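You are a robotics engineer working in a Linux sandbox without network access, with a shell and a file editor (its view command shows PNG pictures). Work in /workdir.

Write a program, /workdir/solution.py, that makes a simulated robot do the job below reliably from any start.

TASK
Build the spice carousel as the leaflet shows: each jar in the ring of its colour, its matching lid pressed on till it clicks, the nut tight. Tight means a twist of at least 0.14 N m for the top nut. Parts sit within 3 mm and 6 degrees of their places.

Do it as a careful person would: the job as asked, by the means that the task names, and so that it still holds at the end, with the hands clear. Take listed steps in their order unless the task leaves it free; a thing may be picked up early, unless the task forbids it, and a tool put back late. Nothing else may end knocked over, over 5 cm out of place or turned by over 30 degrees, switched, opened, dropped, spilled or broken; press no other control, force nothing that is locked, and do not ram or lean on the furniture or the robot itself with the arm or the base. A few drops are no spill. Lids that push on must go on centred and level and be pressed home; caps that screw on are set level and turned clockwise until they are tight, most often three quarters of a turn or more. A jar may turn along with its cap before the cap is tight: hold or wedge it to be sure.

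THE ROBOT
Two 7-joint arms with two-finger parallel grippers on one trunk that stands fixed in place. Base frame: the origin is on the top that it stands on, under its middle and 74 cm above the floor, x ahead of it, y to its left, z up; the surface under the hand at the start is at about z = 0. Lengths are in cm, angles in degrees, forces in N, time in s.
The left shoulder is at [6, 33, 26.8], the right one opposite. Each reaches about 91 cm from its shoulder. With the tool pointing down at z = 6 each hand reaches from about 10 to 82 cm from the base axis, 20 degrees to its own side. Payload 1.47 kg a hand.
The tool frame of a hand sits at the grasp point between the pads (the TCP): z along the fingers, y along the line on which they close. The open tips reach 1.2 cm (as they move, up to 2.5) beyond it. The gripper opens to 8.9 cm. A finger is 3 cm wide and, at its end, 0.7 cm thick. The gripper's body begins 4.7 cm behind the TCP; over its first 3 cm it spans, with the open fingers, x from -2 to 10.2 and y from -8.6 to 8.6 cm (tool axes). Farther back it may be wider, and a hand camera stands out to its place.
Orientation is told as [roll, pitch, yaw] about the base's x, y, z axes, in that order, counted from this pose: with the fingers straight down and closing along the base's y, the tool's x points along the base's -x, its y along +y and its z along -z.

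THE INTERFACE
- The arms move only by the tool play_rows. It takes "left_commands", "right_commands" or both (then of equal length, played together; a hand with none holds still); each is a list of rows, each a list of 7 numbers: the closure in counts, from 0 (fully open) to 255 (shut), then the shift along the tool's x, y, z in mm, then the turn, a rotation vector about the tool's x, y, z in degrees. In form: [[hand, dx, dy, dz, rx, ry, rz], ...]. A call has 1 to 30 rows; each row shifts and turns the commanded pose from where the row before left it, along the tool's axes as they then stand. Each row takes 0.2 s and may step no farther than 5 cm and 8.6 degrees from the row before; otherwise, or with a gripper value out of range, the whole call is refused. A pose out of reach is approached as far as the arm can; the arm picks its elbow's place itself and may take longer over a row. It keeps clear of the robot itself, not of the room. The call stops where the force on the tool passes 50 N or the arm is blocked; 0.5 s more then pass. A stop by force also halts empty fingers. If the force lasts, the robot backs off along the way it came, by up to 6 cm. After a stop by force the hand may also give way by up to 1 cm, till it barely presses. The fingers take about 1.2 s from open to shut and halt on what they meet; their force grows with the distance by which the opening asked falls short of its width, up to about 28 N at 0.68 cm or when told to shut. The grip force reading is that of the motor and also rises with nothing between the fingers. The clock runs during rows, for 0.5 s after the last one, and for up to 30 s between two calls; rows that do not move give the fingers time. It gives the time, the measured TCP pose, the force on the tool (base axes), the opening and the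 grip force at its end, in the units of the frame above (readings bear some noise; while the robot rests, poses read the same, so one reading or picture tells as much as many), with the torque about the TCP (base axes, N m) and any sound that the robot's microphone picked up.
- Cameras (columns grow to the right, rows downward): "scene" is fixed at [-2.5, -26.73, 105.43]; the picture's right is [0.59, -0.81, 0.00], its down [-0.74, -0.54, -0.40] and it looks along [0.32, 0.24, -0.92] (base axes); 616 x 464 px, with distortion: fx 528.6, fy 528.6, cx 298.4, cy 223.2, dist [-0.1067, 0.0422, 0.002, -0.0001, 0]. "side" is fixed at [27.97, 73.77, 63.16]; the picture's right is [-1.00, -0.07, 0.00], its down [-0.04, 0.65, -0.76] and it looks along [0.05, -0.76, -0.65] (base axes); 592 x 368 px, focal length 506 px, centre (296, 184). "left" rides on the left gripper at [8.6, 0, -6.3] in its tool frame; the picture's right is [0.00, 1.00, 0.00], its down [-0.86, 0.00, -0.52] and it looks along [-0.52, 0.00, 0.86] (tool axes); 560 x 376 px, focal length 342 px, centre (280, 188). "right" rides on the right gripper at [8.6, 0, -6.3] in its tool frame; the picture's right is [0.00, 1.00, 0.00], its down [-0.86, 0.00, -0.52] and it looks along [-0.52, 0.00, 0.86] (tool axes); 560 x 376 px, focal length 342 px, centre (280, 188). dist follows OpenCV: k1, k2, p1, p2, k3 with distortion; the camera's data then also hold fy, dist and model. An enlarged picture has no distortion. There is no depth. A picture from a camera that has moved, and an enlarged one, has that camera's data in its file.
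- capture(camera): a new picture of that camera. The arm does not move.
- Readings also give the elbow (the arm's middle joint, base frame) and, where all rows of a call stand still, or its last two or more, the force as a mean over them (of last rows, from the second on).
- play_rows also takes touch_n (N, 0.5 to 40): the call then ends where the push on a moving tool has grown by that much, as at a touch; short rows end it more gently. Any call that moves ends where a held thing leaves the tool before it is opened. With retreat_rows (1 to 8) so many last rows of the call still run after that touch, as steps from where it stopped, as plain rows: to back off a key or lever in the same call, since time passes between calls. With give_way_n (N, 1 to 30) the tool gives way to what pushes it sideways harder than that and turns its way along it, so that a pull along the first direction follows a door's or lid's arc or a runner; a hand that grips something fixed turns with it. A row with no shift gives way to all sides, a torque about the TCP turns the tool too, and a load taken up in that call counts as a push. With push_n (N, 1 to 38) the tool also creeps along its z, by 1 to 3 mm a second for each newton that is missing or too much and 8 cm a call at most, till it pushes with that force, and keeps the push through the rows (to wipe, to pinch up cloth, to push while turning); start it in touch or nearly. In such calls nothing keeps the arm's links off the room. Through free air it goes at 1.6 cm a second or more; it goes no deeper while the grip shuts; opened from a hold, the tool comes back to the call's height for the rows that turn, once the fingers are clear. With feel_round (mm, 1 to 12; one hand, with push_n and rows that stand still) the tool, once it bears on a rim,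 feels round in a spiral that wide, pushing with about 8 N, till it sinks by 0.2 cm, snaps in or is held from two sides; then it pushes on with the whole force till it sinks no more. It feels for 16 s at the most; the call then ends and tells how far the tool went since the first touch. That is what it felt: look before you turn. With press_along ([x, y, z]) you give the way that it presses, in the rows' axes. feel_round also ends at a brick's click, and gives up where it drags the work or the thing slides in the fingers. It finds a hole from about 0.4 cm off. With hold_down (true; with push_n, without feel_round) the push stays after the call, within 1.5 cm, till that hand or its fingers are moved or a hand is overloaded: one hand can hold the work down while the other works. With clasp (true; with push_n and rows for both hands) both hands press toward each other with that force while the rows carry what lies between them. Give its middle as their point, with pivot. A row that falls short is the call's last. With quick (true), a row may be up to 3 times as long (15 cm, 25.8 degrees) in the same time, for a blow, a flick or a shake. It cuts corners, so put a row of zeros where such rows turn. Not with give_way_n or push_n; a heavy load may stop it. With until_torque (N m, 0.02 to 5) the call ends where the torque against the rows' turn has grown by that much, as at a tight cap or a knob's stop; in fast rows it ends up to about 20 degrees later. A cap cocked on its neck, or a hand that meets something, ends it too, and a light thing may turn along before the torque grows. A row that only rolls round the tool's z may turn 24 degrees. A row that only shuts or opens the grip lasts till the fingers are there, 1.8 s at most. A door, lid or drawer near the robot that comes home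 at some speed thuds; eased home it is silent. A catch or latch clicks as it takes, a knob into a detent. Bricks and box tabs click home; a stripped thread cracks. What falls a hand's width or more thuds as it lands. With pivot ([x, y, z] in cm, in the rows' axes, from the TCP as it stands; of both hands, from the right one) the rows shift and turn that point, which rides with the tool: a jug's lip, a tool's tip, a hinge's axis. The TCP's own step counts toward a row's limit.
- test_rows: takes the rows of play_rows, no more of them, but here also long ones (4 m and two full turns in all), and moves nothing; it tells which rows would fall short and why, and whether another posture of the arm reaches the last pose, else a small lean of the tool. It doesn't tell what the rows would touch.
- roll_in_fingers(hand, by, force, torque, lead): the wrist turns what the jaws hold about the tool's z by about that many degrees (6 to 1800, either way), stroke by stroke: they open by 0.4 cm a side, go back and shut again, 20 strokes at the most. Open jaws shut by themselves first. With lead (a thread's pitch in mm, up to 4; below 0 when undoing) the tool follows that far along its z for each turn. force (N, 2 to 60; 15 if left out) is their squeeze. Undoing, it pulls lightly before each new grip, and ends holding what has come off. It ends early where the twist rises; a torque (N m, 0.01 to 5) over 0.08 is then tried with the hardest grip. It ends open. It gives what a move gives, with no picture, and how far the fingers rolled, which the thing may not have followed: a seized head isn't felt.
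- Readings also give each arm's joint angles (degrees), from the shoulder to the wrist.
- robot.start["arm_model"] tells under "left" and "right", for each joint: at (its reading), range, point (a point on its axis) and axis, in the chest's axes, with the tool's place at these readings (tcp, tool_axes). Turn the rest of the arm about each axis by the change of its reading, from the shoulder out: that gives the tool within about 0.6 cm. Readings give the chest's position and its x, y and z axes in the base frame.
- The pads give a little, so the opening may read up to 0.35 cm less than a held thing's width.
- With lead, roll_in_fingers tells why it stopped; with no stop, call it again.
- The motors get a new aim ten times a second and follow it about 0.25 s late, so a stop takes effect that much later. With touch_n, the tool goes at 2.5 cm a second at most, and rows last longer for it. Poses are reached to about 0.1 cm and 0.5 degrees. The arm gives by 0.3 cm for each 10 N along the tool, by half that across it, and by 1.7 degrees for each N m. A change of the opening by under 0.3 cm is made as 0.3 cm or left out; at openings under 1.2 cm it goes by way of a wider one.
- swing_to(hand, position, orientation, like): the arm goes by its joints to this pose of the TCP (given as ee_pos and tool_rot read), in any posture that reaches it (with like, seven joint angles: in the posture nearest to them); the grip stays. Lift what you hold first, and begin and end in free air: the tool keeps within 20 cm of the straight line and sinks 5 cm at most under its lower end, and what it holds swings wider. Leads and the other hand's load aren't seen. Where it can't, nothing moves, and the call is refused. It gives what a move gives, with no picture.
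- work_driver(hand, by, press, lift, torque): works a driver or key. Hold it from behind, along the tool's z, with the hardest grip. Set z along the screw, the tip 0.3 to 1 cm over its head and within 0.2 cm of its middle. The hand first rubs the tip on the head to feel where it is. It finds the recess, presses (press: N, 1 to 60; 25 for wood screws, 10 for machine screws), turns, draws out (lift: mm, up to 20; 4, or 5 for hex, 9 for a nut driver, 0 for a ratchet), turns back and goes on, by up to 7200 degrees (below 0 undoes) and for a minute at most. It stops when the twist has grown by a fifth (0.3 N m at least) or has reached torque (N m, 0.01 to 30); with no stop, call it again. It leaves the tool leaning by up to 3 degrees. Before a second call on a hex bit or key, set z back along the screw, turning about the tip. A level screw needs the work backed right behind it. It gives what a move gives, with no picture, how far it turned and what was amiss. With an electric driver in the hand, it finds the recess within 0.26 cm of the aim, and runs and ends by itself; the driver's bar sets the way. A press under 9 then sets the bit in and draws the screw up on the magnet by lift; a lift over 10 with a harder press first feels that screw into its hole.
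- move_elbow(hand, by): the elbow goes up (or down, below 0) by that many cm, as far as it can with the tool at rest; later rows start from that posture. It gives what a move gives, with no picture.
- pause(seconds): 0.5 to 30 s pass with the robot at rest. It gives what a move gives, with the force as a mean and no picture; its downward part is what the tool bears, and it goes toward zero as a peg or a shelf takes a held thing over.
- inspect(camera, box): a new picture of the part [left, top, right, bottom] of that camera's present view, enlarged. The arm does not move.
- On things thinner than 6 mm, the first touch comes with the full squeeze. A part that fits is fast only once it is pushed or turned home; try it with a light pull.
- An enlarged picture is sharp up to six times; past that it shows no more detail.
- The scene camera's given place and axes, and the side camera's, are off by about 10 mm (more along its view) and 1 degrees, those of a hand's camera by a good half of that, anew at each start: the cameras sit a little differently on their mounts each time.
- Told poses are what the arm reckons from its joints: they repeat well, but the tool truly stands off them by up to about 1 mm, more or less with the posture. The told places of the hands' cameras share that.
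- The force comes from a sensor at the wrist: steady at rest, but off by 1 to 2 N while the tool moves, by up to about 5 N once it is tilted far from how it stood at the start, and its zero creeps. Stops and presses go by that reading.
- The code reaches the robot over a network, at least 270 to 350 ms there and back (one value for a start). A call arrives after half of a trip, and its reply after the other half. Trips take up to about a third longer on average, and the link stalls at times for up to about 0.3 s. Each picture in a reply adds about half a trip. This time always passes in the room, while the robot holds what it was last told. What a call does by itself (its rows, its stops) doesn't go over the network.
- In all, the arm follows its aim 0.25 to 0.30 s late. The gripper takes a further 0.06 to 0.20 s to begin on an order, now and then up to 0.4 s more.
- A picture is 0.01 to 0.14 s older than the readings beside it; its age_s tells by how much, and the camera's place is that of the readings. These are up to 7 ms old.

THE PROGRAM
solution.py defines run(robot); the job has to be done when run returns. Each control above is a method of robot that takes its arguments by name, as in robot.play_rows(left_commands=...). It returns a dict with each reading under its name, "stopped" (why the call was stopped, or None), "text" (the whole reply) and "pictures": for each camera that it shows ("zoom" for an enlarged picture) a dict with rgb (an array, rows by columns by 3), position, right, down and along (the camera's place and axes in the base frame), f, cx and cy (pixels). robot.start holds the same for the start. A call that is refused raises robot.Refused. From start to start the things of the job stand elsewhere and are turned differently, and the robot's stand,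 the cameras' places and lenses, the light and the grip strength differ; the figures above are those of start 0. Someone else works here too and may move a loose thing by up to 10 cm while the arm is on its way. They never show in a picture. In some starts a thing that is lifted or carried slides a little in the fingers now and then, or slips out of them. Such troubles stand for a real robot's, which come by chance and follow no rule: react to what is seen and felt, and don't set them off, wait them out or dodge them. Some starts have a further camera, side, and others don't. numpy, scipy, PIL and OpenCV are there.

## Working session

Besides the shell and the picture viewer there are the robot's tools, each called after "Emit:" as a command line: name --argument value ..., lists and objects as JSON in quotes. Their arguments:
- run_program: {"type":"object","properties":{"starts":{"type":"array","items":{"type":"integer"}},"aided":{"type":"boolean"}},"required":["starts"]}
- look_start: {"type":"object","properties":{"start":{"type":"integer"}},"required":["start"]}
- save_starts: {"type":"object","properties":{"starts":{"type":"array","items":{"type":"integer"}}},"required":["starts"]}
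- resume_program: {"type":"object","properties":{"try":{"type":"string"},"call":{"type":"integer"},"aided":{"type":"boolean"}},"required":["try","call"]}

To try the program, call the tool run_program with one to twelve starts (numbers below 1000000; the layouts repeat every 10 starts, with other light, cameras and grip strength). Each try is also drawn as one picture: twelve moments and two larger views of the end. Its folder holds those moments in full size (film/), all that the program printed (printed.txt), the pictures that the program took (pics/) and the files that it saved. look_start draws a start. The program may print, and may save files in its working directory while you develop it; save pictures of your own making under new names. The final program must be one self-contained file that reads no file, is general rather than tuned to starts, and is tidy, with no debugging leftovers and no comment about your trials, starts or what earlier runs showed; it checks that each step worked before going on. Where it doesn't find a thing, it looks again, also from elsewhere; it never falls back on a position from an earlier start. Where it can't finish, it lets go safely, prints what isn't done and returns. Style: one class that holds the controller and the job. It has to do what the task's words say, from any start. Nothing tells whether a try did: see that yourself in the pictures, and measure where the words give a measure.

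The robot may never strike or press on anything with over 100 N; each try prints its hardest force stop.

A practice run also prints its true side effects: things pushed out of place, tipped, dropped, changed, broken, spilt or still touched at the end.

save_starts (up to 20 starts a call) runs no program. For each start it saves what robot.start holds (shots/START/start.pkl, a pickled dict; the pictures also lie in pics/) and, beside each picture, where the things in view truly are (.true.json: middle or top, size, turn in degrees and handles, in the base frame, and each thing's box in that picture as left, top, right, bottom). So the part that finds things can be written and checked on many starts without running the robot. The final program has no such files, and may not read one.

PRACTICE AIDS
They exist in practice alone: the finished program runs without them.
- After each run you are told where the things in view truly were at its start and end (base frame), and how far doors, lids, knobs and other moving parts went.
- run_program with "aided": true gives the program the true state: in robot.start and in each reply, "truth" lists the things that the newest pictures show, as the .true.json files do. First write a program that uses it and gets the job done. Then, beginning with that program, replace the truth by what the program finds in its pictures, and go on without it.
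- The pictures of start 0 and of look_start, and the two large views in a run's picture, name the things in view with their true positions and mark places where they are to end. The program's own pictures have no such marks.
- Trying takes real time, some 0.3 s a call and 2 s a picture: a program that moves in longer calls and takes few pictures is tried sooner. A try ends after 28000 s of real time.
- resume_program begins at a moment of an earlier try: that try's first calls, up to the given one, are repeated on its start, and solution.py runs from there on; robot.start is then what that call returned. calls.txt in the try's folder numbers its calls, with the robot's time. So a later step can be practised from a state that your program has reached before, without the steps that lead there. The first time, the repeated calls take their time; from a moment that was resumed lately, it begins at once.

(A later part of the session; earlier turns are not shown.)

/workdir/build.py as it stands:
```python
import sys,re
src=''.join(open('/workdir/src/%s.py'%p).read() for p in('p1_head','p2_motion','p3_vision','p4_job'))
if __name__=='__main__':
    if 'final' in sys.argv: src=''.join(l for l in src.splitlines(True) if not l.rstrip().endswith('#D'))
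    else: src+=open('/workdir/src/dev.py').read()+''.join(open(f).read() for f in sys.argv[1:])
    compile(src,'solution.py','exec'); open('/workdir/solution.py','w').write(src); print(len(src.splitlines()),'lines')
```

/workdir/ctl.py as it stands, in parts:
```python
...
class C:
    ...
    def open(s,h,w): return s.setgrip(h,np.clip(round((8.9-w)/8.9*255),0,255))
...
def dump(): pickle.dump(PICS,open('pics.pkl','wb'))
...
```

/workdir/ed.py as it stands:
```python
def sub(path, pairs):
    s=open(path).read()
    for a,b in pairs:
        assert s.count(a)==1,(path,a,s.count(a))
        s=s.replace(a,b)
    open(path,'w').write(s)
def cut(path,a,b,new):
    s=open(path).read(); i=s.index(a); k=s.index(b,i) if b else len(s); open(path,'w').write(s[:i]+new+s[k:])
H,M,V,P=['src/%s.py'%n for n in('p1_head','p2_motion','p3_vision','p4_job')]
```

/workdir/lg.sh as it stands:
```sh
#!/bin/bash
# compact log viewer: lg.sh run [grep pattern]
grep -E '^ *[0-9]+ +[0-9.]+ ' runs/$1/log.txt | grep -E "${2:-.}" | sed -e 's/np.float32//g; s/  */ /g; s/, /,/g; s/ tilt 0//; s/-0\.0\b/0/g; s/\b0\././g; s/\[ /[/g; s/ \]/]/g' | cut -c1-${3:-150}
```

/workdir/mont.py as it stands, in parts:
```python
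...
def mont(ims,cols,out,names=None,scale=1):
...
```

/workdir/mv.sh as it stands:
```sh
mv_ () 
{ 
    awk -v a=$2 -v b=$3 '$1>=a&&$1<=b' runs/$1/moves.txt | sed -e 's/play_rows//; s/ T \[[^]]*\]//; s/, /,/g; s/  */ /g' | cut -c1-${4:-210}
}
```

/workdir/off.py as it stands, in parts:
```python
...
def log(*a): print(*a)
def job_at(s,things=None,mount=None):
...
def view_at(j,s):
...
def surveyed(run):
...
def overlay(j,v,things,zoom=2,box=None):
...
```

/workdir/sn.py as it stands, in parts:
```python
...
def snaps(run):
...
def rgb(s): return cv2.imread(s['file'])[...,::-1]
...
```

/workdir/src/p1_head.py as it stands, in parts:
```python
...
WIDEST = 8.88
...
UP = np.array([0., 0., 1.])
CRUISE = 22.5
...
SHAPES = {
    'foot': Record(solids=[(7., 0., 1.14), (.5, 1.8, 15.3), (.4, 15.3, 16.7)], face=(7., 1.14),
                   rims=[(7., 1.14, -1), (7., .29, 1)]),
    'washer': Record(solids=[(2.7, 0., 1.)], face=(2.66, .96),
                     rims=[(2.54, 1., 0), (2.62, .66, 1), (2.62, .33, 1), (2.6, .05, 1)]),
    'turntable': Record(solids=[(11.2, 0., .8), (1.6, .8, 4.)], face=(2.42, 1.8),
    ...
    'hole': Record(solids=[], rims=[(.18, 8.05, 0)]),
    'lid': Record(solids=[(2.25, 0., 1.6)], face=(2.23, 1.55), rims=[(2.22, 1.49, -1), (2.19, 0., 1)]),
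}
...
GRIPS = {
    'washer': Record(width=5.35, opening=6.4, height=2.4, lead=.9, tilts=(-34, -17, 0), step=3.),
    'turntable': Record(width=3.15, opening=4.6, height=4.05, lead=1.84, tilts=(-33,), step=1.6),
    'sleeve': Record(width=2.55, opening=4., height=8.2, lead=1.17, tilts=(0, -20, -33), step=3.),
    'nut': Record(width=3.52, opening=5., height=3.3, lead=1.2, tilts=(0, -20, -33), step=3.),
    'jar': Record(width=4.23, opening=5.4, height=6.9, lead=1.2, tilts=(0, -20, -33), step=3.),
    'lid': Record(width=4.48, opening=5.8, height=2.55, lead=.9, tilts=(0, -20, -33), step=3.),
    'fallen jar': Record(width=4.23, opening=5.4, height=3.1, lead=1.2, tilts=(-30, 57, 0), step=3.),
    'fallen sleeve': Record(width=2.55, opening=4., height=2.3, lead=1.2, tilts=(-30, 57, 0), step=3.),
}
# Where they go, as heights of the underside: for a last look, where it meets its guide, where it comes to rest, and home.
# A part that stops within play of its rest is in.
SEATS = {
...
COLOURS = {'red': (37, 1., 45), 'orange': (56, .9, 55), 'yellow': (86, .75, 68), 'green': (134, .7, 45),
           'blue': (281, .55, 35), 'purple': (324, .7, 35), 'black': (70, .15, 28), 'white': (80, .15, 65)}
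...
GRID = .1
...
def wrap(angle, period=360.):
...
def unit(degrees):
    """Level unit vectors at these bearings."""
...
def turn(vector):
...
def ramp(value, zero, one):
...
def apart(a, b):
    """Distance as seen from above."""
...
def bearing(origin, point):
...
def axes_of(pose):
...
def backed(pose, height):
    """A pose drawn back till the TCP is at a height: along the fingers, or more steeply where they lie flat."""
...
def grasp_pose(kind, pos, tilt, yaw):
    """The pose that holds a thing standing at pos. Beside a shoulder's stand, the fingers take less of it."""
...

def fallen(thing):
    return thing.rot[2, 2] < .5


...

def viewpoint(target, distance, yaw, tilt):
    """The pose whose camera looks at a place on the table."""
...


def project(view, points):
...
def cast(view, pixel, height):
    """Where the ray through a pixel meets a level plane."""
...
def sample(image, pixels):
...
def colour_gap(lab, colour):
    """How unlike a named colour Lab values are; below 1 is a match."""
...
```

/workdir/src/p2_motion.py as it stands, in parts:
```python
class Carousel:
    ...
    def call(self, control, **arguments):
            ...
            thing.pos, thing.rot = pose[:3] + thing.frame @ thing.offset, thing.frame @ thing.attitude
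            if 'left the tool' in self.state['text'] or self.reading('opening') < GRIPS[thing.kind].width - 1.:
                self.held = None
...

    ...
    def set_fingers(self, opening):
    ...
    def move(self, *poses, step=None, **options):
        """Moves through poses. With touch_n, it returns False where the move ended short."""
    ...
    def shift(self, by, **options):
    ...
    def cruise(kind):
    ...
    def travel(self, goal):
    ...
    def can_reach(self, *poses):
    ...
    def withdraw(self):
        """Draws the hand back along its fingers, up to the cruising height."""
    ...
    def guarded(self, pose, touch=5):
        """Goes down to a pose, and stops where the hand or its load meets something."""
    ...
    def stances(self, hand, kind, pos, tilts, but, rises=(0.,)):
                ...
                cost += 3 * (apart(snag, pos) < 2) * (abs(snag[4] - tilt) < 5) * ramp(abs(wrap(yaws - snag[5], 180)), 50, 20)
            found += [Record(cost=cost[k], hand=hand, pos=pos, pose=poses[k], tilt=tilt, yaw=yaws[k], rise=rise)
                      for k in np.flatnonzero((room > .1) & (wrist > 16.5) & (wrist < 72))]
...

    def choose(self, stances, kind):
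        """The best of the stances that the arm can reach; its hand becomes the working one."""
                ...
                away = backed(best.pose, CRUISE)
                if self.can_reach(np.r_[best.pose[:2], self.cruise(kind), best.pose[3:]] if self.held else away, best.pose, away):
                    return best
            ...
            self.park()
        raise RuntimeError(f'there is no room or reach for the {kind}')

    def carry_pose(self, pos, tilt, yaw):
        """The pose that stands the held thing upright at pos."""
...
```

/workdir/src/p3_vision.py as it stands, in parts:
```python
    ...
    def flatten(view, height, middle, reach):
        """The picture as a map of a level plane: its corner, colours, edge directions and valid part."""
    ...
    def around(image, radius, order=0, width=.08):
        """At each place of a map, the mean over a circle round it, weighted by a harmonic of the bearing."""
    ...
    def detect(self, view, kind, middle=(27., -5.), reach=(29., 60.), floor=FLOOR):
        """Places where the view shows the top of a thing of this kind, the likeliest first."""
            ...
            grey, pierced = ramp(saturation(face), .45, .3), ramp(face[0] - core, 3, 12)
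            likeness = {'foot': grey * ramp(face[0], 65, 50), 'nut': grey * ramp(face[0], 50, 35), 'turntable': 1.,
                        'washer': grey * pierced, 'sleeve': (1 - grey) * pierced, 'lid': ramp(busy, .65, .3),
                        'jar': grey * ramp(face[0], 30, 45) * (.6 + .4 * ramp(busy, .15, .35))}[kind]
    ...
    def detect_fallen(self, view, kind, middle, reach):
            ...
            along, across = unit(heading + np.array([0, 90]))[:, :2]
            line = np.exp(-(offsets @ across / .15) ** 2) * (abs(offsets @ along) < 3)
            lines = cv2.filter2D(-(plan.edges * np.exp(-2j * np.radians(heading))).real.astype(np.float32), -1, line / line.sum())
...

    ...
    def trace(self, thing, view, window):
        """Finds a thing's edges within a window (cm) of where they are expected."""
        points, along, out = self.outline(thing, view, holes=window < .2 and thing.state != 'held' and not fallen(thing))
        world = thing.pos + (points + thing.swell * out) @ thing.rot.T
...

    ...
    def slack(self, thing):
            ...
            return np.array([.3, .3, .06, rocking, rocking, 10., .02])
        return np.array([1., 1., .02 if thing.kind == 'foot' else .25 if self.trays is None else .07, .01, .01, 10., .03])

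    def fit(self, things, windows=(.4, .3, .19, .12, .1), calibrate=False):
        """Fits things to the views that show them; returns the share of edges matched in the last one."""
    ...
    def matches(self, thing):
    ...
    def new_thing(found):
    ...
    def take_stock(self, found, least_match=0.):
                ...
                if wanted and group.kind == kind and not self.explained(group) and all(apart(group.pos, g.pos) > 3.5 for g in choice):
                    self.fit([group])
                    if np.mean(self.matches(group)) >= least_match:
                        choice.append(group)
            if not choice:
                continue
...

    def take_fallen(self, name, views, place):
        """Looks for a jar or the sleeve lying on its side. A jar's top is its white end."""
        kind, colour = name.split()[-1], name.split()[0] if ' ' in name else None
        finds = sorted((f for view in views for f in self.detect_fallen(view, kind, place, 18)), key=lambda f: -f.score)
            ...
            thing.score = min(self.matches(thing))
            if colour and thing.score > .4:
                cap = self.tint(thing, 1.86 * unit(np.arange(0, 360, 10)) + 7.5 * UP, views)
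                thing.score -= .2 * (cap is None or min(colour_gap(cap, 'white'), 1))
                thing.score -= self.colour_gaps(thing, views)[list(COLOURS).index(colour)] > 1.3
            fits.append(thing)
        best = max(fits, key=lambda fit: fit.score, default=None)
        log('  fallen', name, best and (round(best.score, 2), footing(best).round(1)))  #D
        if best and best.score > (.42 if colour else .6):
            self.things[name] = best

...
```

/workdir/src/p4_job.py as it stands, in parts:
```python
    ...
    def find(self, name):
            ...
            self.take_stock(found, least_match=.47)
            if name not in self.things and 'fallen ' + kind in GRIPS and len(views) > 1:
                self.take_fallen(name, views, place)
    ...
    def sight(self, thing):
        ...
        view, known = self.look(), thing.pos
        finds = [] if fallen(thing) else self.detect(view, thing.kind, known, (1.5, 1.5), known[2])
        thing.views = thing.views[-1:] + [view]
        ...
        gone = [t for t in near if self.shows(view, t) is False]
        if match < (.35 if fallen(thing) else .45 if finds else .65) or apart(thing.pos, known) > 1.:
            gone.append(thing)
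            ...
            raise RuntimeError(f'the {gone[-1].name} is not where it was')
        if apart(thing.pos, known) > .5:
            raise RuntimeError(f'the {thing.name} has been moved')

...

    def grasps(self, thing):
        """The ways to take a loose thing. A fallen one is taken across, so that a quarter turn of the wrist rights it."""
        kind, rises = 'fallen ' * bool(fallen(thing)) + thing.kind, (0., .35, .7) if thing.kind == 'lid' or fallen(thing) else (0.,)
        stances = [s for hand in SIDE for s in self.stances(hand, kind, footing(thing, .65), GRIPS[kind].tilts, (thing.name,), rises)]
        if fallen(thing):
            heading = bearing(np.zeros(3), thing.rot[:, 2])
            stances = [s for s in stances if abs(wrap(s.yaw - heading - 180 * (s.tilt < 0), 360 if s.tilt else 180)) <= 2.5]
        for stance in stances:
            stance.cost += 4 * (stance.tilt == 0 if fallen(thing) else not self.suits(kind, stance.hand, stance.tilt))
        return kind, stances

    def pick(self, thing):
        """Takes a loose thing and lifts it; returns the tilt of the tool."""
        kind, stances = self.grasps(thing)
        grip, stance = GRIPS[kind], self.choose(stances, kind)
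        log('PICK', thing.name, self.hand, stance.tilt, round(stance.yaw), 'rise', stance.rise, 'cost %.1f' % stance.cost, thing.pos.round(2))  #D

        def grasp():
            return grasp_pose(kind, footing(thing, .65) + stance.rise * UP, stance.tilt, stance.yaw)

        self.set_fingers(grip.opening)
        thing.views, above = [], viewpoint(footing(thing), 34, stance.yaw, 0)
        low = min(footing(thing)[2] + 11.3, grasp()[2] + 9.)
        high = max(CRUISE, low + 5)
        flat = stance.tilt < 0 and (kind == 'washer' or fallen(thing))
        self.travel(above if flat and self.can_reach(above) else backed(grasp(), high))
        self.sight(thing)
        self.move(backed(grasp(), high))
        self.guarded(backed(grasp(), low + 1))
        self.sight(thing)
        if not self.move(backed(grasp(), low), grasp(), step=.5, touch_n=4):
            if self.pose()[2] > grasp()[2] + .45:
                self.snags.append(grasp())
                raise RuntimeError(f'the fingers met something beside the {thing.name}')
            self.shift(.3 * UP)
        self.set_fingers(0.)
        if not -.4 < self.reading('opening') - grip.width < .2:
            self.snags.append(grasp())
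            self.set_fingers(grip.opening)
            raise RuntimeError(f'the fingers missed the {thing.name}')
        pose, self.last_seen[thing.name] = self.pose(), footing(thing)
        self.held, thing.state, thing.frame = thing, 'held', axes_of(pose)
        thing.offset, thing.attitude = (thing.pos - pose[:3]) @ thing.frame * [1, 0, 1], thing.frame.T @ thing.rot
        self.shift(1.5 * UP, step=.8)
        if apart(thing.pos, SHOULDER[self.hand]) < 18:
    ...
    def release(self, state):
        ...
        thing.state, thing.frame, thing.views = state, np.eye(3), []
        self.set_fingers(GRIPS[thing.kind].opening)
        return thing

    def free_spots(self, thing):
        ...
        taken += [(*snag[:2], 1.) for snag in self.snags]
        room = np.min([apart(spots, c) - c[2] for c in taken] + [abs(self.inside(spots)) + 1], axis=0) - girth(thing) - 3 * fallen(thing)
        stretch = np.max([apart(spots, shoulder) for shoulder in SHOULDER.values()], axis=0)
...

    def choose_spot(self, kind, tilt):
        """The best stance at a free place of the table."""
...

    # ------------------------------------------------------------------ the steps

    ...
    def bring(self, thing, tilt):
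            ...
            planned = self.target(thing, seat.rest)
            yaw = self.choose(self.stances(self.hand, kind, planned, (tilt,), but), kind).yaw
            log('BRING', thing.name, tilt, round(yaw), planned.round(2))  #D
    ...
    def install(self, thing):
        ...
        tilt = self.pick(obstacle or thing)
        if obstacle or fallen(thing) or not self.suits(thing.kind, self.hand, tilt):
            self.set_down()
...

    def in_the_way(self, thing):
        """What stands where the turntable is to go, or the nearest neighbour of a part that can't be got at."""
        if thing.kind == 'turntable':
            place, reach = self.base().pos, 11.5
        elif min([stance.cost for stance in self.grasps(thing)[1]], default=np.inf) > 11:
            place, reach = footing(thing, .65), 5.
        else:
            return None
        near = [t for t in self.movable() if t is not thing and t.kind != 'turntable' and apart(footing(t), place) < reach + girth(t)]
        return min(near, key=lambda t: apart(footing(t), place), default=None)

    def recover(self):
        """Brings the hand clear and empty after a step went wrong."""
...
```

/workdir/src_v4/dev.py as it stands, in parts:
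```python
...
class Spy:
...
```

View /workdir/view/a.png

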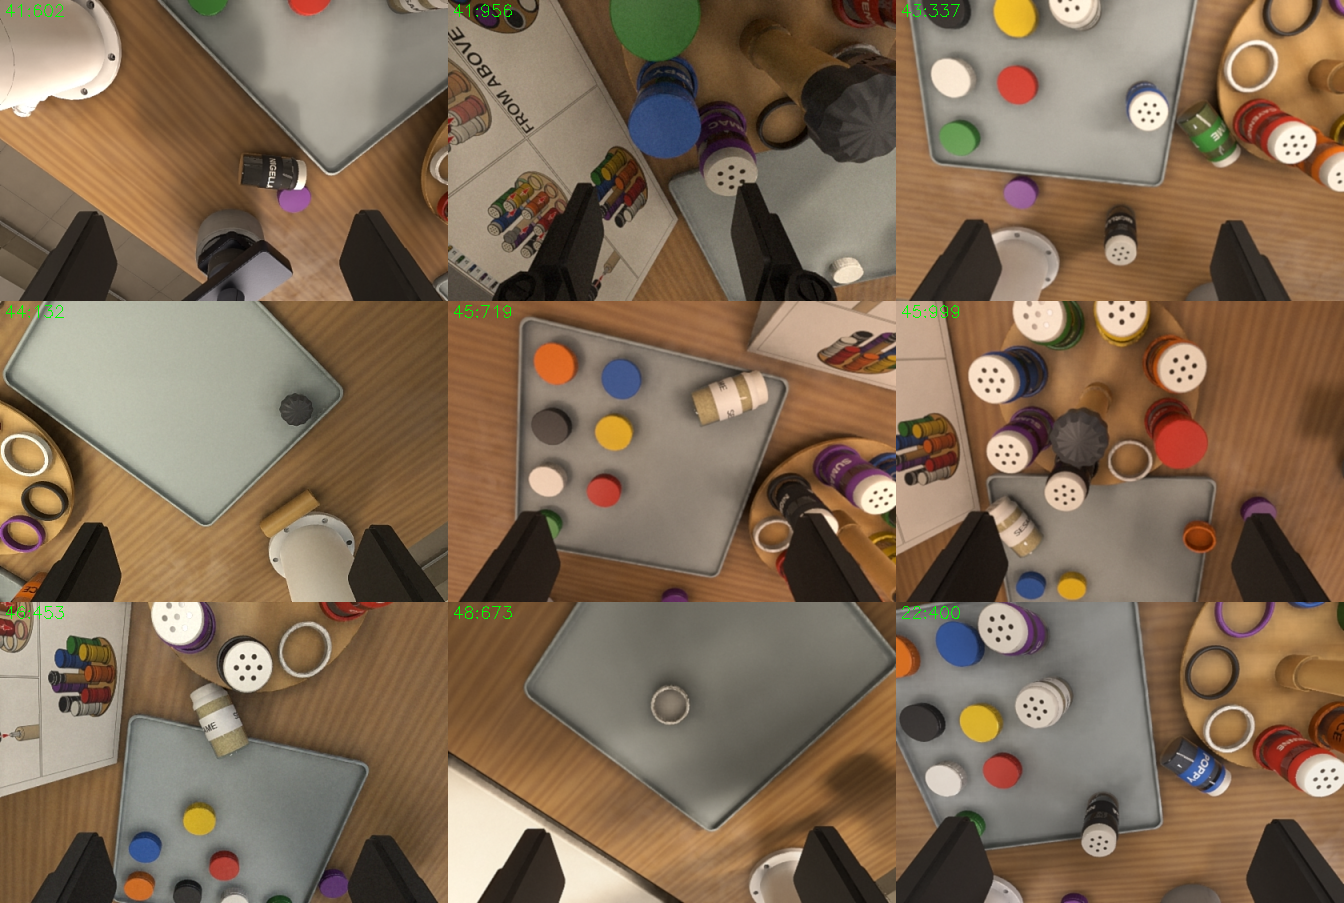

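```bash
cd /workdir; ./lg.sh 022_start48 'white lid' 130 | tail -14; ./lg.sh 022_start45 'orange lid|lower|feel' 130 | awk '$1>985 && $1<1075' | head -16; cat > t35.py <<'E'
import off,sys; from off import *
off.note=lambda *a:None
ims=[]
for run,name,lo,hi in (('022_start48','white lid',670,720),('022_start45','orange lid',1030,1075)):
    S=snaps(run); k=0
    for n,s in S.items():
        t=s['things'].get(name)
        if lo<n<hi and t is not None and t.state=='loose' and k<5:
            j=job_at(s); v=view_at(j,s); u=project(v,t.pos+.8*UP).astype(int); r=int(3.6*v.f/np.linalg.norm(v.eye-t.pos))
            if not(r<u[0]<560-r and r<u[1]<376-r): continue
            ims.append((cv2.resize(rgb(s)[u[1]-r:u[1]+r,u[0]-r:u[0]+r],(260,260),interpolation=cv2.INTER_CUBIC),n)); k+=1
mont([a for a,b in ims],5,'view/a.png',[b for a,b in ims],1)
E
python3 t35.py
```

```text
 663 1458.7 sight white lid m .97 [33.81 29.85 .47] d [-. -.02 -.01] lean [0,0] yaw -20.4 [.94]
 668 1472.2 TROUBLE TEST DROP of white lid
 746 1575.3 found white lid m .00 [50.93 5.09 .39] d lean [.0,.0] yaw 22.4 
 763 1596.2 PICK white lid left 0 13 rise .7 cost 5.1 [50.93 5.09 .39]
 766 1605.6 sight white lid m .37 [50.83 4.91 .39] d [-.1 -.18 .] lean [.0,.0] yaw 22.4 []
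 766 1605.6 TROUBLE the white lid is not where it was
 816 1681.4 found white lid m .00 [50.98 5.14 .4] d lean [.0,.0] yaw 5.3 
 833 1704.9 PICK white lid left 0 13 rise .7 cost 5.2 [50.98 5.14 .4]
 836 1711.5 sight white lid m .33 [50.86 4.98 .4] d [-.12 -.16 .] lean [.0,.0] yaw 5.3 []
 836 1711.5 TROUBLE the white lid is not where it was
 886 1785.5 found white lid m .00 [51. 5.14 .43] d lean [0,.0] yaw 11.1 
 903 1808.1 PICK white lid left 0 13 rise .7 cost 4.7 [51. 5.14 .43]
 906 1814.6 sight white lid m .33 [50.83 4.93 .43] d [-.16 -.2 -.] lean [0,.0] yaw 11.1 []
 906 1814.6 TROUBLE the white lid is not where it was
 987 1890.2 sight orange lid m .85 [48.87 29.92 .44] d [-. .04 -.01] lean [0,0] yaw -8.4 err [-.13,.02,.04] [.99]
 990 1896.5 sight orange lid m 1.00 [48.85 29.93 .43] d [-.02 .01 -.01] lean [0,0] yaw -8.3 err [-.15,.03,.03] [.98]
 994 1905.1 BRING orange lid 0 88 [30.19 -12.29 10.8]
 995 1909.7 TROUBLE the orange lid slipped out of the fingers
 999 1913.9 WATCH orange lid [49.0,29.9,1.2] -> [23.5,11.8,1.7] tilt 166
1002 1917.5 found orange lid m .00 [23.23 12.03 .46] d lean [0,.0] yaw 6.2 err [-.27,.23,-.44] tilt 166 
1024 1950.5 PICK orange lid left 0 9 rise .7 cost 3.9 [23.23 12.03 .46]
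1027 1956.3 sight orange lid m .95 [23.41 11.85 .47] d [.18 -.18 .01] lean [.0,.0] yaw 6.4 err [-.09,.05,-.43] tilt 166 []
1030 1962.6 sight orange lid m .70 [23.41 11.86 .49] d [-. .01 .02] lean [.0,0] yaw 6.7 err [-.09,.06,-.41] tilt 166 []
1034 1971.2 BRING orange lid 0 83 [30.42 -12.28 10.8]
1036 1977.2 held orange lid m .79 off [-.11 .09 3.13] d [-.04 .09 -.12] lean [1.3,6.9] op 4.53 err [0,.16,-.36] tilt 166
1041 1987.8 held orange lid m .96 off [.01 .16 2.93] d [.12 .07 -.2] lean [-2.7,6.5] op 4.53 err [-.13,.02,-.13] tilt 173
1064 2027.0 PICK orange lid right 0 -178 rise .0 cost .8 [15.91 -2.52 .]
1067 2032.7 sight orange lid m .97 [16.17 -2.55 .] d [.26 -.03 .] lean [0,.0] yaw 111.8 []
1070 2039.2 sight orange lid m 1.00 [16.18 -2.54 -.01] d [. .01 -.02] lean [0,.0] yaw 111.9 []
1074 2048.2 BRING orange lid 0 -95 [30.42 -12.29 10.8]
```

View /workdir/view/a.png

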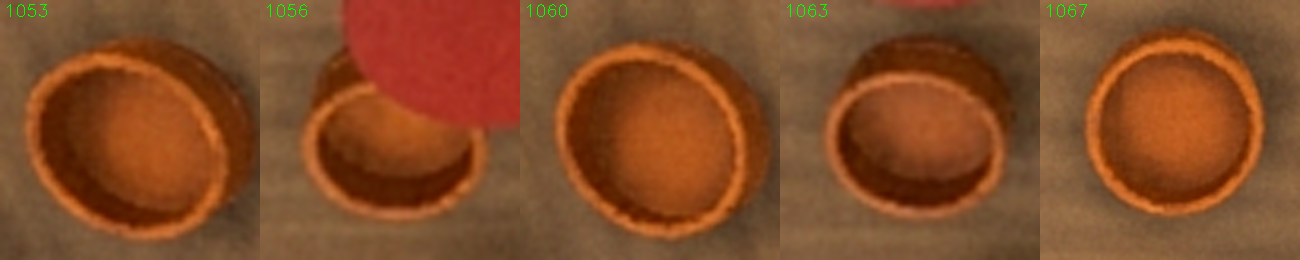

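```bash
cd /workdir; cat > e10.py <<'E'
from ed import *
cut(H,"    'fallen jar': Record","}\n# Where they go","""    # A part on its side is taken across or lengthwise, at one of some distances from its underside.
    'jar across': Record(width=4.23, opening=5.4, height=3.1, lead=1.2, tilts=(-30, 0, 57), at=(5.2, 2.8)),
    'sleeve across': Record(width=2.55, opening=4., height=2.3, lead=1.2, tilts=(-30, 0, 57), at=(5.5, 3.)),
    'lid across': Record(width=4.48, opening=5.8, height=3.2, lead=1.2, tilts=(-30, 0, 57), at=(2.,)),
    'jar lengthwise': Record(width=8.05, opening=WIDEST, height=2.4, lead=.3, tilts=(0, -20, -33), at=(4.02,)),
    'sleeve lengthwise': Record(width=8.45, opening=WIDEST, height=1.6, lead=.3, tilts=(0, -20, -33), at=(4.22,)),
""")
sub(H,[("rims=[(2.22, 1.49, -1), (2.19, 0., 1)]),","rims=[(2.22, 1.49, -1), (2.19, 0., 0), (1.87, 0., 0)]),")])
cut(H,"def fallen(thing):","def viewpoint(",'''def upright(thing):
    return thing.rot[2, 2] > .6


def lying(thing):
    return abs(thing.rot[2, 2]) <= .6


def length(thing):
    return SHAPES[thing.kind].solids[-1][2]


def girth(thing):
    return SHAPES[thing.kind].solids[0][0]


def footing(thing, at=None):
    """Where a thing stands or, if it lies on its side, the place under its axis at a distance from its underside."""
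    if lying(thing):
        return thing.pos + (at or length(thing) / 2) * thing.rot[:, 2] - girth(thing) * UP
    return thing.pos if upright(thing) else thing.pos + length(thing) * thing.rot[:, 2]


def cylinders_of(thing):
    """A thing as upright cylinders (x, y, radius, bottom, top)."""
    if lying(thing):
        places = [footing(thing, at) for at in np.linspace(.2, .8, 5) * length(thing)]
        return [(x, y, girth(thing), z, z + 2 * girth(thing)) for x, y, z in places]
    x, y, z = footing(thing)
    return [(x, y, radius, z + bottom, z + top) for radius, bottom, top in SHAPES[thing.kind].solids]


def righting_tilt(axis):
    """The tilt of the tool that stands an axis upright, which is given in the tool's axes; None if there is none."""
    return np.degrees(np.arctan2(axis[0], -axis[2])) if abs(axis[1]) < .7 else None


def rightable(axis):
    tilt = righting_tilt(axis)
    return tilt is not None and -50 < tilt < 78


''')
sub(M,[
("GRIPS[thing.kind].width - 1.","GRIPS[thing.grip].width - 1."),
("Record(cost=cost[k], hand=hand, pos=pos,","Record(cost=cost[k], hand=hand, grip=kind, pos=pos,"),
("def choose(self, stances, kind):","def choose(self, stances, thing):"),
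("np.r_[best.pose[:2], self.cruise(kind), best.pose[3:]]","np.r_[best.pose[:2], self.cruise(thing.kind), best.pose[3:]]"),
("f'there is no room or reach for the {kind}'","f'there is no room or reach for the {thing.name}'"),
])
sub(V,[
("line = np.exp(-(offsets @ across / .15) ** 2) * (abs(offsets @ along) < 3)","line = np.exp(-(offsets @ across / .15) ** 2) * (abs(offsets @ along) < .37 * top)"),
("and not fallen(thing))","and upright(thing))"),
("""        return np.array([1., 1., .02 if""","""        if not upright(thing):
            return np.array([1., 1., .4, 6., 6., 10., .03])
        return np.array([1., 1., .02 if"""),
("""                    self.fit([group])
                    if np.mean""","""                    self.fit([group])
                    if kind == 'lid' and least_match:
                        self.upturn(group)
                    if np.mean"""),
("""    def take_fallen(self, name, views, place):
        \"\"\"Looks for a jar or the sleeve lying on its side. A jar's top is its white end.\"\"\"
""",'''    def upturn(self, lid):
        """Takes a lid to be upside down if the inner edge of its rim shows; tells whether it does."""
        probe = Record(**{**vars(lid), 'pos': lid.pos + length(lid) * UP, 'rot': turn([180, 0, 0])})
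        self.fit([probe])
        log('  upturn', np.round(self.matches(probe), 2), probe.rot[:, 2].round(2))  #D
        if np.mean(self.matches(probe)) > .7:
            lid.pos, lid.rot = probe.pos, probe.rot
        return not upright(lid)

    def take_fallen(self, name, views, place):
        """Looks for a part that lies on its side. A jar's top is its white end."""
'''),
("""            if colour and thing.score > .4:
                cap = self.tint(thing, 1.86 * unit(np.arange(0, 360, 10)) + 7.5 * UP, views)
                thing.score -= .2 * (cap is None or min(colour_gap(cap, 'white'), 1))
                thing.score -= self.colour_gaps(thing, views)[list(COLOURS).index(colour)] > 1.3
""","""            if kind == 'jar' and thing.score > .4:
                cap = self.tint(thing, 1.86 * unit(np.arange(0, 360, 10)) + 7.5 * UP, views)
                thing.score -= .2 * (cap is None or min(colour_gap(cap, 'white'), 1))
            if colour and thing.score > .4:
                thing.score -= self.colour_gaps(thing, views)[list(COLOURS).index(colour)] > 1.3
"""),
("(.42 if colour else .6)","(.42 if kind == 'jar' else .6)"),
])
sub(P,[
("'fallen ' + kind in GRIPS and len(views) > 1","kind + ' across' in GRIPS and len(views) > 1"),
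("finds = [] if fallen(thing) else self.detect(view, thing.kind, known, (1.5, 1.5), known[2])","finds = self.detect(view, thing.kind, known, (1.5, 1.5), known[2]) if upright(thing) else []"),
("(.35 if fallen(thing) else .45 if finds else .65)","(.35 if not upright(thing) else .45 if finds else .65)"),
("""        if apart(thing.pos, known) > .5:
""","""        if thing.kind == 'lid' and upright(thing) and self.upturn(thing):
            raise RuntimeError(f'the {thing.name} is upside down')
        if apart(thing.pos, known) > .5:
"""),
("GRIPS[thing.kind].opening)\n        return thing","GRIPS[thing.grip].opening)\n        return thing"),
("- 3 * fallen(thing)","- (0 if rightable(thing.attitude[:, 2]) else 3)"),
("self.choose(self.stances(self.hand, kind, planned, (tilt,), but), kind)","self.choose(self.stances(self.hand, kind, planned, (tilt,), but), thing)"),
("if obstacle or fallen(thing) or not","if obstacle or not upright(thing) or not"),
])
cut(P,"    def grasps(self, thing):","        if not self.move(backed(grasp(), low), grasp()",'''    def grasps(self, thing):
        """The ways to take a loose thing. Those cost more that leave it to be set down and taken again."""
        kind, but, stances = thing.kind, (thing.name,), []
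        rises = (0., .35, .7) if kind == 'lid' or lying(thing) else (0.,)
        if not lying(thing):
            tilts = GRIPS[kind].tilts if upright(thing) else (-33, 57)
            for stance in (s for hand in SIDE for s in self.stances(hand, kind, footing(thing), tilts, but, rises)):
                stance.cost += 4 * (upright(thing) and not self.suits(kind, stance.hand, stance.tilt))
                stances.append(Record(at=None, **vars(stance)))
            return stances
        heading = bearing(np.zeros(3), thing.rot[:, 2])
        for hand, (name, yaw) in product(SIDE, ((kind + ' across', heading), (kind + ' lengthwise', heading + 90))):
            for at in GRIPS[name].at if name in GRIPS else ():
                for stance in self.stances(hand, name, footing(thing, at), GRIPS[name].tilts, but, rises):
                    if abs(wrap(stance.yaw - yaw, 180)) <= 2.5:
                        stance.cost += 4 * (not rightable(thing.rot[:, 2] @ axes_of(stance.pose))) + (at < length(thing) * .55)
                        stances.append(Record(at=at, **vars(stance)))
        return stances

    def pick(self, thing):
        """Takes a loose thing and lifts it; returns the tilt of the tool."""
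        stance = self.choose(self.grasps(thing), thing)
        grip = GRIPS[stance.grip]
        log('PICK', thing.name, self.hand, stance.grip, stance.at, stance.tilt, round(stance.yaw), 'rise', stance.rise, 'cost %.1f' % stance.cost, thing.pos.round(2))  #D

        def grasp():
            return grasp_pose(stance.grip, footing(thing, stance.at) + stance.rise * UP, stance.tilt, stance.yaw)

        self.set_fingers(grip.opening)
        thing.views, above = [], viewpoint(footing(thing), 34, stance.yaw, 0)
        low = min(footing(thing)[2] + 11.3, grasp()[2] + 9.)
        high = max(CRUISE, low + 5)
        grazing = stance.tilt < 0 and (thing.kind == 'washer' or not upright(thing))
        self.travel(above if grazing and self.can_reach(above) else backed(grasp(), high))
        self.sight(thing)
        self.move(backed(grasp(), high))
        self.guarded(backed(grasp(), low + 1))
        self.sight(thing)
''')
sub(P,[("""        self.held, thing.state, thing.frame = thing, 'held', axes_of(pose)
        thing.offset, thing.attitude = (thing.pos - pose[:3]) @ thing.frame * [1, 0, 1], thing.frame.T @ thing.rot
""","""        self.held, thing.state, thing.grip, thing.frame = thing, 'held', stance.grip, axes_of(pose)
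        thing.offset, thing.attitude = (thing.pos - pose[:3]) @ thing.frame, thing.frame.T @ thing.rot
        thing.offset[1] = -length(thing) / 2 * thing.attitude[1, 2]
""")])
cut(P,"    def choose_spot(self, kind, tilt):","    # ------------------------------------------------------------------ the steps",'''    def choose_spot(self, grip, tilt, heading=None):
        """The best free place and yaw for putting the held thing down. One that will lie, at a heading counted from
        the yaw, needs room to be righted."""
        thing, stances = self.held, []
        for spot, cost in self.free_spots(thing):
            rights = [] if heading is None else [s for hand in SIDE for s in self.stances(hand, thing.kind + ' across', spot, (-30,), ())]
            for stance in self.stances(self.hand, grip, spot, (tilt,), (), (0., .7)):
                stance.cost += cost + min([s.cost for s in rights if abs(wrap(s.yaw + 180 - stance.yaw - heading)) <= 2.5], default=9)
                stances.append(stance)
        stance = self.choose(stances, thing)
        log('  spot', stance.pos, round(tilt), round(stance.yaw), 'cost %.1f' % stance.cost)  #D
        return stance.pos, stance.yaw

    def set_down(self):
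        """Stands the held thing upright on the table or, where the wrist can't turn it so far, lays it on its side."""
        thing, axis = self.held, self.held.attitude[:, 2]
        tilt, stand = righting_tilt(axis), rightable(axis) or thing.kind + ' across' not in GRIPS
        tilt = np.clip(self.pose()[4] if tilt is None else tilt if stand else tilt - np.copysign(90, tilt), -34, 65)
        if stand:
            spot, yaw = self.choose_spot(thing.kind, tilt)
        else:
            spot, yaw = self.choose_spot(thing.grip, tilt, bearing(np.zeros(3), axes_of(np.r_[0, 0, 0, 0, tilt, 0]) @ axis))

        def pose(height):
            if stand:
                return self.carry_pose(spot + height * UP, tilt, yaw)
            middle = np.r_[spot + (height + girth(thing)) * UP, 0, tilt, yaw]
            return middle - np.r_[axes_of(middle) @ (thing.offset + length(thing) / 2 * axis), 0, 0, 0]

        self.travel(np.r_[pose(0.)[:2], self.cruise(thing.kind), pose(0.)[3:]])
        if stand:
            self.guarded(pose(10.))
            self.sight_held()
        self.guarded(pose(1.2), touch=4)
        self.shift(-2.4 * UP, step=.15, touch_n=3)
        self.release('loose')
        if stand:
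            thing.pos, thing.rot = np.r_[thing.pos[:2], spot[2]], turn(bearing(np.zeros(3), thing.rot[:, 0]) * UP)
        self.withdraw()

''')
cut(P,"    def in_the_way(self, thing):","    def recover(self):",'''    def in_the_way(self, thing):
        """What stands where the turntable is to go, or the nearest neighbour of a part that can hardly be got at."""
        if thing.kind == 'turntable':
            place, reach = self.base().pos, 11.5
        elif all(stance.cost > 11 for stance in self.grasps(thing)):
            place, reach = footing(thing), 5.
        else:
            return None
        near = [t for t in self.movable() if t is not thing and t.kind != 'turntable' and apart(footing(t), place) < reach + girth(t)]
        return min(filter(self.grasps, near), key=lambda t: apart(footing(t), place), default=None)

''')
E
python3 e10.py; python3 build.py; grep -n "fallen(" src/p*.py; cat > t36.py <<'E'
import off,sys; from off import *
off.note=lambda *a:None
def setup(run,n):
    j0,S=surveyed(run); j0.leaflet=max(t.pos[0]+girth(t)+.5 for t in j0.things.values()); j0.map_trays(j0.overviews)
    j=job_at(S[n]); j.trays=j0.trays; j.leaflet=j0.leaflet; return j,S
for run,n0,name in (('41',560,'black jar'),('43',300,'green jar'),('44',100,'sleeve'),('45',690,'white jar'),('46',448,'white jar'),('22',370,'blue jar')):
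    run='022_start'+run; S=snaps(run); ns=[n for n in S if n>n0 and name not in S[n]['things'] and name in S[n]['truth']][:2]
    j,S=setup(run,ns[0]); views=[view_at(j,S[n]) for n in ns]; T=S[ns[1]]['truth'][name]
    t0=time.time(); j.take_fallen(name,views,np.array(T['centre'])+[3,-4,0]); t=j.things.get(name)
    if not t: print(run,ns,T); continue
    st=j.grasps(t); print(run,T['centre'],T['tilt'],'axis',t.rot[:,2].round(2),'%.1fs'%(time.time()-t0),[(s.hand[0],s.grip[-6:],s.at,s.tilt,round(s.yaw),s.rise,round(float(s.cost),1)) for s in sorted(st,key=lambda s:s.cost)[:2]], getattr(j.in_the_way(t),'name',None))
E
python3 t36.py
```

```text
1484 lines
src/p3_vision.py:97:    def detect_fallen(self, view, kind, middle, reach):
src/p3_vision.py:334:    def take_fallen(self, name, views, place):
src/p3_vision.py:337:        finds = sorted((f for view in views for f in self.detect_fallen(view, kind, place, 18)), key=lambda f: -f.score)
src/p4_job.py:55:                self.take_fallen(name, views, place)
  fallen black jar (np.float32(0.58), array([12. ,  4.6, -0.3]))
022_start41 [12.1, 4.8, 2.1] 90 axis [ 0.6  -0.8   0.03] 2.5s [('l', 'thwise', 4.02, -20, 217, 0.7, 8.8), ('r', 'thwise', 4.02, -20, -144, 0.7, 9.1)] None
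  fallen green jar (np.float32(0.71), array([30.6,  8.5,  0. ]))
022_start43 [30.5, 8.4, 2.1] 90 axis [-0.68 -0.73 -0.01] 3.8s [] None
  fallen sleeve (np.float32(0.87), array([ 13.4, -34.9,  -0.2]))
022_start44 [13.4, -35.1, 1.3] 90 axis [ 0.11  0.99 -0.01] 3.2s [('r', 'thwise', 4.22, -20, -185, 0.0, 12.0), ('r', 'thwise', 4.22, -33, -185, 0.0, 12.2)] None
  fallen white jar (np.float32(0.62), array([49.7,  9.9,  0.4]))
022_start45 [49.8, 9.9, 2.5] 90 axis [ 0.54 -0.84 -0.01] 3.6s [('l', 'across', 2.8, 57, 123, 0.35, 9.2), ('l', 'across', 2.8, 57, 123, 0.7, 9.2)] None
  fallen white jar (np.float32(0.66), array([42.4,  0.8,  0.2]))
022_start46 [42.5, 0.9, 2.8] 105 axis [ 0.62 -0.76 -0.22] 3.0s [('r', 'across', 2.8, 0, -51, 0.7, 7.5), ('r', 'across', 2.8, 0, -51, 0.35, 7.8)] None
  fallen blue jar (np.float32(0.75), array([26. , -2.1,  0. ]))
022_start22 [26.1, -1.9, 2.2] 90 axis [-0.69 -0.72 -0.  ] 3.7s [('l', 'thwise', 4.02, 0, 135, 0.7, 7.3), ('r', 'thwise', 4.02, 0, -43, 0.7, 7.7)] None
```

```bash
cd /workdir; sed -i "s/lead=.3, tilts=(0, -20, -33), at/lead=.3, tilts=(0, -20, -33, 45), at/" src/p1_head.py; sed -i "s/stance.cost > 11 for/stance.cost > 14 for/; s/place, reach = footing(thing), 5\./place, reach = footing(thing), 9./" src/p4_job.py; python3 build.py; python3 t36.py | grep start43; cat > t37.py <<'E'
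import off,sys,re; from off import *
off.note=lambda *a:None; off.log=lambda *a:None
R={}
for run in ['022_start%d'%k for k in (20,22,43,45,46,48)]+['021_start%d'%k for k in (40,42,47,49)]:
    S=snaps(run); prev=None
    for l in open(f'runs/{run}/log.txt'):
        m=re.match(r' *(\d+) +[\d.]+ +sight (\w+ lid)',l)
        if not m: continue
        n,name=int(m[1]),m[2]; s=S[n]; j=job_at(s); j.trays=np.zeros((9,9),np.float32); t=j.things[name]; v=view_at(j,s)
        t.views=([prev[1]] if prev and prev[0]==name and n-prev[2]<5 else [])+[v]; prev=(name,v,n)
        m0=j.fit([t]); p=Record(**{**vars(t),'pos':t.pos+1.6*UP,'rot':turn([180,0,0])}); j.fit([p])
        up=(run,name) in (('022_start45','orange lid'),) and n>999 or (run,name)==('022_start48','white lid') and n>670
        R.setdefault((up,t.colour if t.colour in('white','black') else 'col'),[]).append((np.mean(j.matches(p)),m0))
for k,v in R.items(): print(k,len(v),'upturned model',np.percentile([a for a,b in v],[0,50,90,100]).round(2),'plain',np.percentile([b for a,b in v],[0,50,100]).round(2))
for run,ns,name in (('022_start48',(673,676),'white lid'),('022_start45',(999,1002),'orange lid')):
    j0,S=surveyed(run); j0.leaflet=52; j0.map_trays(j0.overviews); ns=[n for n in S if n>=ns[0]][:2]
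    j=job_at(S[ns[0]]); j.trays=j0.trays; j.things.pop(name,None); views=[view_at(j,S[n]) for n in ns]; F=[f for v in views for f in j.detect(v,'lid')]
    j.take_stock(F,.47); t=j.things.get(name); print(name,t and (t.pos.round(2),t.rot[:,2].round(2),np.round(j.matches(t),2)),[(f.pos[:2].round(1).tolist(),round(float(f.score),2)) for f in F if apart(f.pos,(50.9,5) if 'wh' in name else (23.5,11.8))<3])
E
python3 t37.py
```

```text
1484 lines
022_start43 [30.5, 8.4, 2.1] 90 axis [-0.68 -0.73 -0.01] 4.0s [] blue jar
(False, 'col') 134 upturned model [0.4  0.55 0.58 0.61] plain [0.77 0.95 1.  ]
(False, 'black') 20 upturned model [0.41 0.52 0.55 0.56] plain [0.95 0.98 1.  ]
(False, 'white') 22 upturned model [0.55 0.58 0.6  0.61] plain [0.79 0.93 1.  ]
(True, 'col') 18 upturned model [0.71 0.96 0.98 0.99] plain [0.66 0.95 1.  ]
(True, 'white') 3 upturned model [0.32 0.34 0.37 0.37] plain [0.3  0.37 0.39]
white lid None []
orange lid (array([23.11, 11.95,  0.41]), array([0., 0., 1.]), array([0.64, 0.62], dtype=float32)) [([23.5, 11.9], 0.46), ([23.2, 11.9], 0.57)]
```

```bash
cd /workdir; cat > t38.py <<'E'
import off,sys,re; from off import *
off.note=lambda *a:None
ims=[]
for run,n0,name,px in (('022_start48',673,'white lid',(277,130)),('022_start45',999,'orange lid',(379,294))):
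    j0,S=surveyed(run); j0.leaflet=52; j0.map_trays(j0.overviews); ns=[n for n in S if n>=n0][:2]
    j=job_at(S[ns[0]]); j.trays=j0.trays; j.things.pop(name,None); views=[view_at(j,S[n]) for n in ns]; p=cast(views[0],np.array(px),2.)-1.6*UP; print(p)
    for v in views:
        plan=j.flatten(v,1.85,p,4); sc=j.around(plan.edges,2.23,2,.08); i,k=np.unravel_index(sc.argmax(),sc.shape); cell=np.array([k,i]); sp=unit(np.arange(0,360,10))[:,:2]/GRID
        print(' score %.2f'%sc.max(),plan.low+GRID*cell,'busy %.2f'%sample(abs(plan.edges),cell+np.array([.25,.4,.55])[:,None,None]*2.23*sp).mean(),'inner %.2f'%j.around(plan.edges,1.87,2,.08).max(), [np.median(sample(plan.lab,cell+r*sp),0).round().tolist() for r in (.5,1.4,1.7,2.05)])
    t=j.new_thing(Record(kind='lid',pos=p,rot=np.eye(3),view=views[0])); t.views=views; print(' plain',j.fit([t]),t.pos.round(2),j.colour_gaps(t,views).round(1)); j.upturn(t)
    q=Record(**{**vars(t),'pos':footing(t)+1.6*UP,'rot':turn([180,0,0])}); j.fit([q])
    for v in views: u=project(v,p+.8*UP).astype(int); ims.append(overlay(j,v,[q],4,(u[0]-40,u[1]-40,u[0]+40,u[1]+40)))
mont(ims,4,'view/a.png',[0,1,2,3],1)
E
python3 t38.py
```

```text
[38.8  23.88  0.4 ]
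 score 0.85 [38.8  23.78] busy 0.54 inner 0.86 [[52.0, 2.0, 10.0], [41.0, 2.0, 9.0], [38.0, 2.0, 8.0], [60.0, 2.0, 10.0]]
 score 0.87 [38.8  23.88] busy 0.59 inner 0.85 [[63.0, 2.0, 11.0], [51.0, 2.0, 9.0], [46.0, 2.0, 9.0], [69.0, 2.0, 11.0]]
 plain 0.8861735 [38.76 23.86  0.41] [2.3 1.6 1.2 2.8 7.3 5.4 0.5 0.7]
  upturn [0.96 0.96] [-0.04  0.   -1.  ]
[23.4  11.51  0.4 ]
 score 0.87 [23.5  12.01] busy 0.47 inner 0.72 [[34.0, 32.0, 41.0], [28.0, 28.0, 36.0], [25.0, 27.0, 33.0], [41.0, 29.0, 36.0]]
 score 0.87 [23.1  12.01] busy 0.42 inner 0.70 [[29.0, 29.0, 38.0], [24.0, 25.0, 32.0], [22.0, 25.0, 31.0], [31.0, 28.0, 36.0]]
 plain 0.37777779 [23.54 11.42  0.37] [0.7 0.1 1.5 3.7 6.  4.  3.4 3.6]
  upturn [0.43 0.62] [-0.08 -0.11 -0.99]
```

View /workdir/view/a.png

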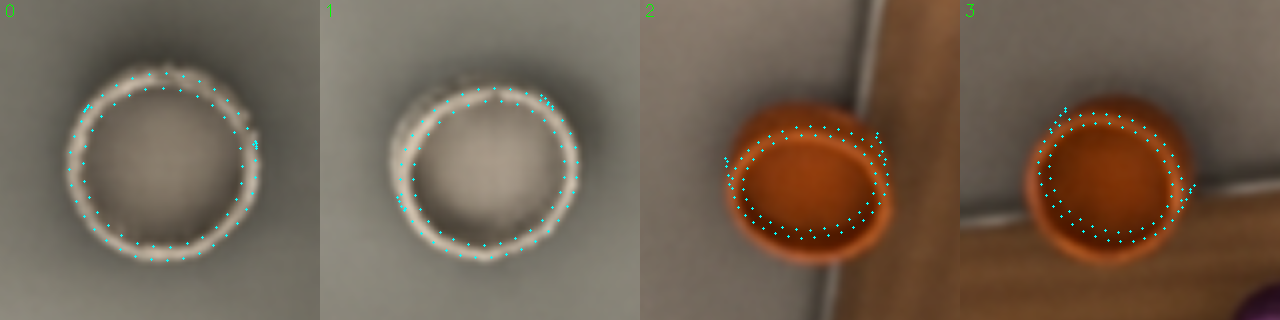

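```bash
cd /workdir; cat > e11.py <<'E'
from ed import *
sub(V,[("""            likeness = {'foot'""","""            hollow = ramp(np.median(sample(plan.lab, cell + .92 * radius * spokes)[:, 0]) - face[0], 5, 12)
            likeness = {'foot'"""),
("'lid': ramp(busy, .65, .3),","'lid': max(ramp(busy, .65, .3), .7 * hollow),"),
("np.mean(self.matches(probe)) > .7:","np.mean(self.matches(probe)) > .68:"),
("        log('  upturn', np.round(self.matches(probe), 2), probe.rot[:, 2].round(2))  #D\n",""),
("            lid.pos, lid.rot = probe.pos, probe.rot\n","            lid.pos, lid.rot = probe.pos, probe.rot\n            log('  upturned', np.round(self.matches(probe), 2), probe.rot[:, 2].round(2))  #D\n"),
])
E
python3 e11.py; cat > src/drop.py <<'E'

class Drop(Carousel):
    cur=None; rng=None
    def next_part(self,tries):
        if self.rng is None: self.rng=np.random.default_rng(int(self.robot.start['pictures']['left']['rgb'].sum())); self.used=set()
        for n in ('washer','turntable','red jar'):
            if not self.fitted(n) and tries[n]>0: return n
        if self.cur and tries[self.cur]<13: log('TEST FAIL',self.cur); self.cur=None
        if not self.cur:
            if DEV.t>1150: return None
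            kind=self.rng.choice(['jar','lid','sleeve'],p=[.45,.45,.1]); c=[t.name for t in self.movable() if t.kind==kind and t.name not in self.used and upright(t)] or [t.name for t in self.movable() if t.kind=='jar' and upright(t)]
            self.cur=str(self.rng.choice(c)); self.used.add(self.cur); self.dropped=False
        return self.cur
    def install(self,thing):
        if thing.name!=self.cur or self.dropped and not upright(thing): return super().install(thing)
        self.pick(thing); lid=thing.kind=='lid'
        if self.dropped:
            self.set_down(); log('TEST OK',thing.name); self.cur=None; return
        self.dropped=True; self.shift((9 if lid else 7.5 if thing.kind=='jar' else 1)*UP)
        self.move(self.pose()+[0,0,self.rng.uniform(0,3)+8*lid,self.rng.uniform(-15,15),self.rng.uniform(15,30)+25*lid,0])
        self.held=None; self.set_fingers(7.); self.lose(thing); raise RuntimeError('TEST DROP of '+thing.name)
def run(robot):
    import builtins; real=builtins.print
    globals()['print']=lambda *a,**k: real(*a,**k) if k else None
    DEV.job=Drop(Spy(robot)); t0=time.time()
    try: DEV.job.run()
    except Exception: real(traceback.format_exc()[-900:])
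    pickle.dump(DEV.snaps,open('snaps.pkl','wb')); log('END real %.0f'%(time.time()-t0))
E
python3 build.py src/drop.py; for r in 48 20; do n=$(grep -m1 'pose was out of reach' runs/022_start$r/log.txt | awk '{print $1}'); ./lg.sh 022_start$r . 170 | awk -v n=$n '$1>=n-14 && $1<=n' | tail -5; . ./mv.sh; mv_ 022_start$r $((n-1)) $n 330; done
```

```text
1513 lines
 94 195.2 PICK sleeve right 0 -217 rise .0 cost .3 [24.56 -42.53 .3]
 97 200.1 sight sleeve m .91 [24.52 -42.46 .29] d [-.04 .07 -.] lean [.0,.0] yaw -4.8 err [.12,.14,-.08] [.84]
 100 206.5 sight sleeve m .97 [24.51 -42.47 .23] d [-.01 -.01 -.06] lean [.0,.0] yaw -4.8 err [.11,.13,-.15] [.74]
 104 215.1 >> ['right hand out of reach,approached as far as the arm can: row 4 (row 4: joint 2,4 at its end (1 is at the shoulder); short by .4 cm and 5.0 degrees)']
 104 215.1 TROUBLE a pose was out of reach
 103 212.8 right 2 {} [24.5,-42.46,9.91] [0.0,0.0,142.7] F [0.2,-0.2,-0.5] op 2.6 27.6 J [-28,-48,1,177,1,51,10] []
 104 215.1 right 5 {} [24.64,-42.46,11.6] [0.1,15.0,142.9] F [0.2,-0.1,-0.5] op 2.6 27.7 J [27,-116,-60,181,-74,108,60] ['right hand out of reach,approached as far as the arm can: row 4 (row 4: joint 2,4 at its end (1 is at the shoulder); short by 0.4 cm and 5.0 degrees)']
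 143 268.9 PICK sleeve left 57 54 rise .0 cost 4.5 [13.08 -35.27 1.31]
 146 276.5 sight sleeve m .93 [13.09 -34.92 1.31] d [.01 .35 .] lean [33.5,46.5] yaw -35.8 err [-.04,.41,.01] tilt 90 []
 149 284.3 sight sleeve m .88 [13.13 -34.9 1.33] d [.03 .02 .02] lean [33.6,46.4] yaw -35.9 err [.0,.42,.03] tilt 90 []
 152 294.4 >> ["left hand out of reach,approached as far as the arm can: row 2 (row 2: the arm would meet the robot's body; short by .8 cm and .0 degrees)"]
 152 294.4 TROUBLE a pose was out of reach
 151 293.1 left 1 {} [17.1,-29.37,2.71] [-0.3,57.1,54.0] F [0.5,1.4,0.8] op 2.52 27.9 J [81,42,-14,106,102,52,-139] []
 152 294.4 left 2 {} [17.07,-29.41,3.15] [-0.5,57.1,54.1] F [1.1,-1.1,-0.6] op 2.52 28.4 J [81,41,-14,106,102,52,-138] ["left hand out of reach,approached as far as the arm can: row 2 (row 2: the arm would meet the robot's body; short by 0.8 cm and 0.0 degrees)"]
```

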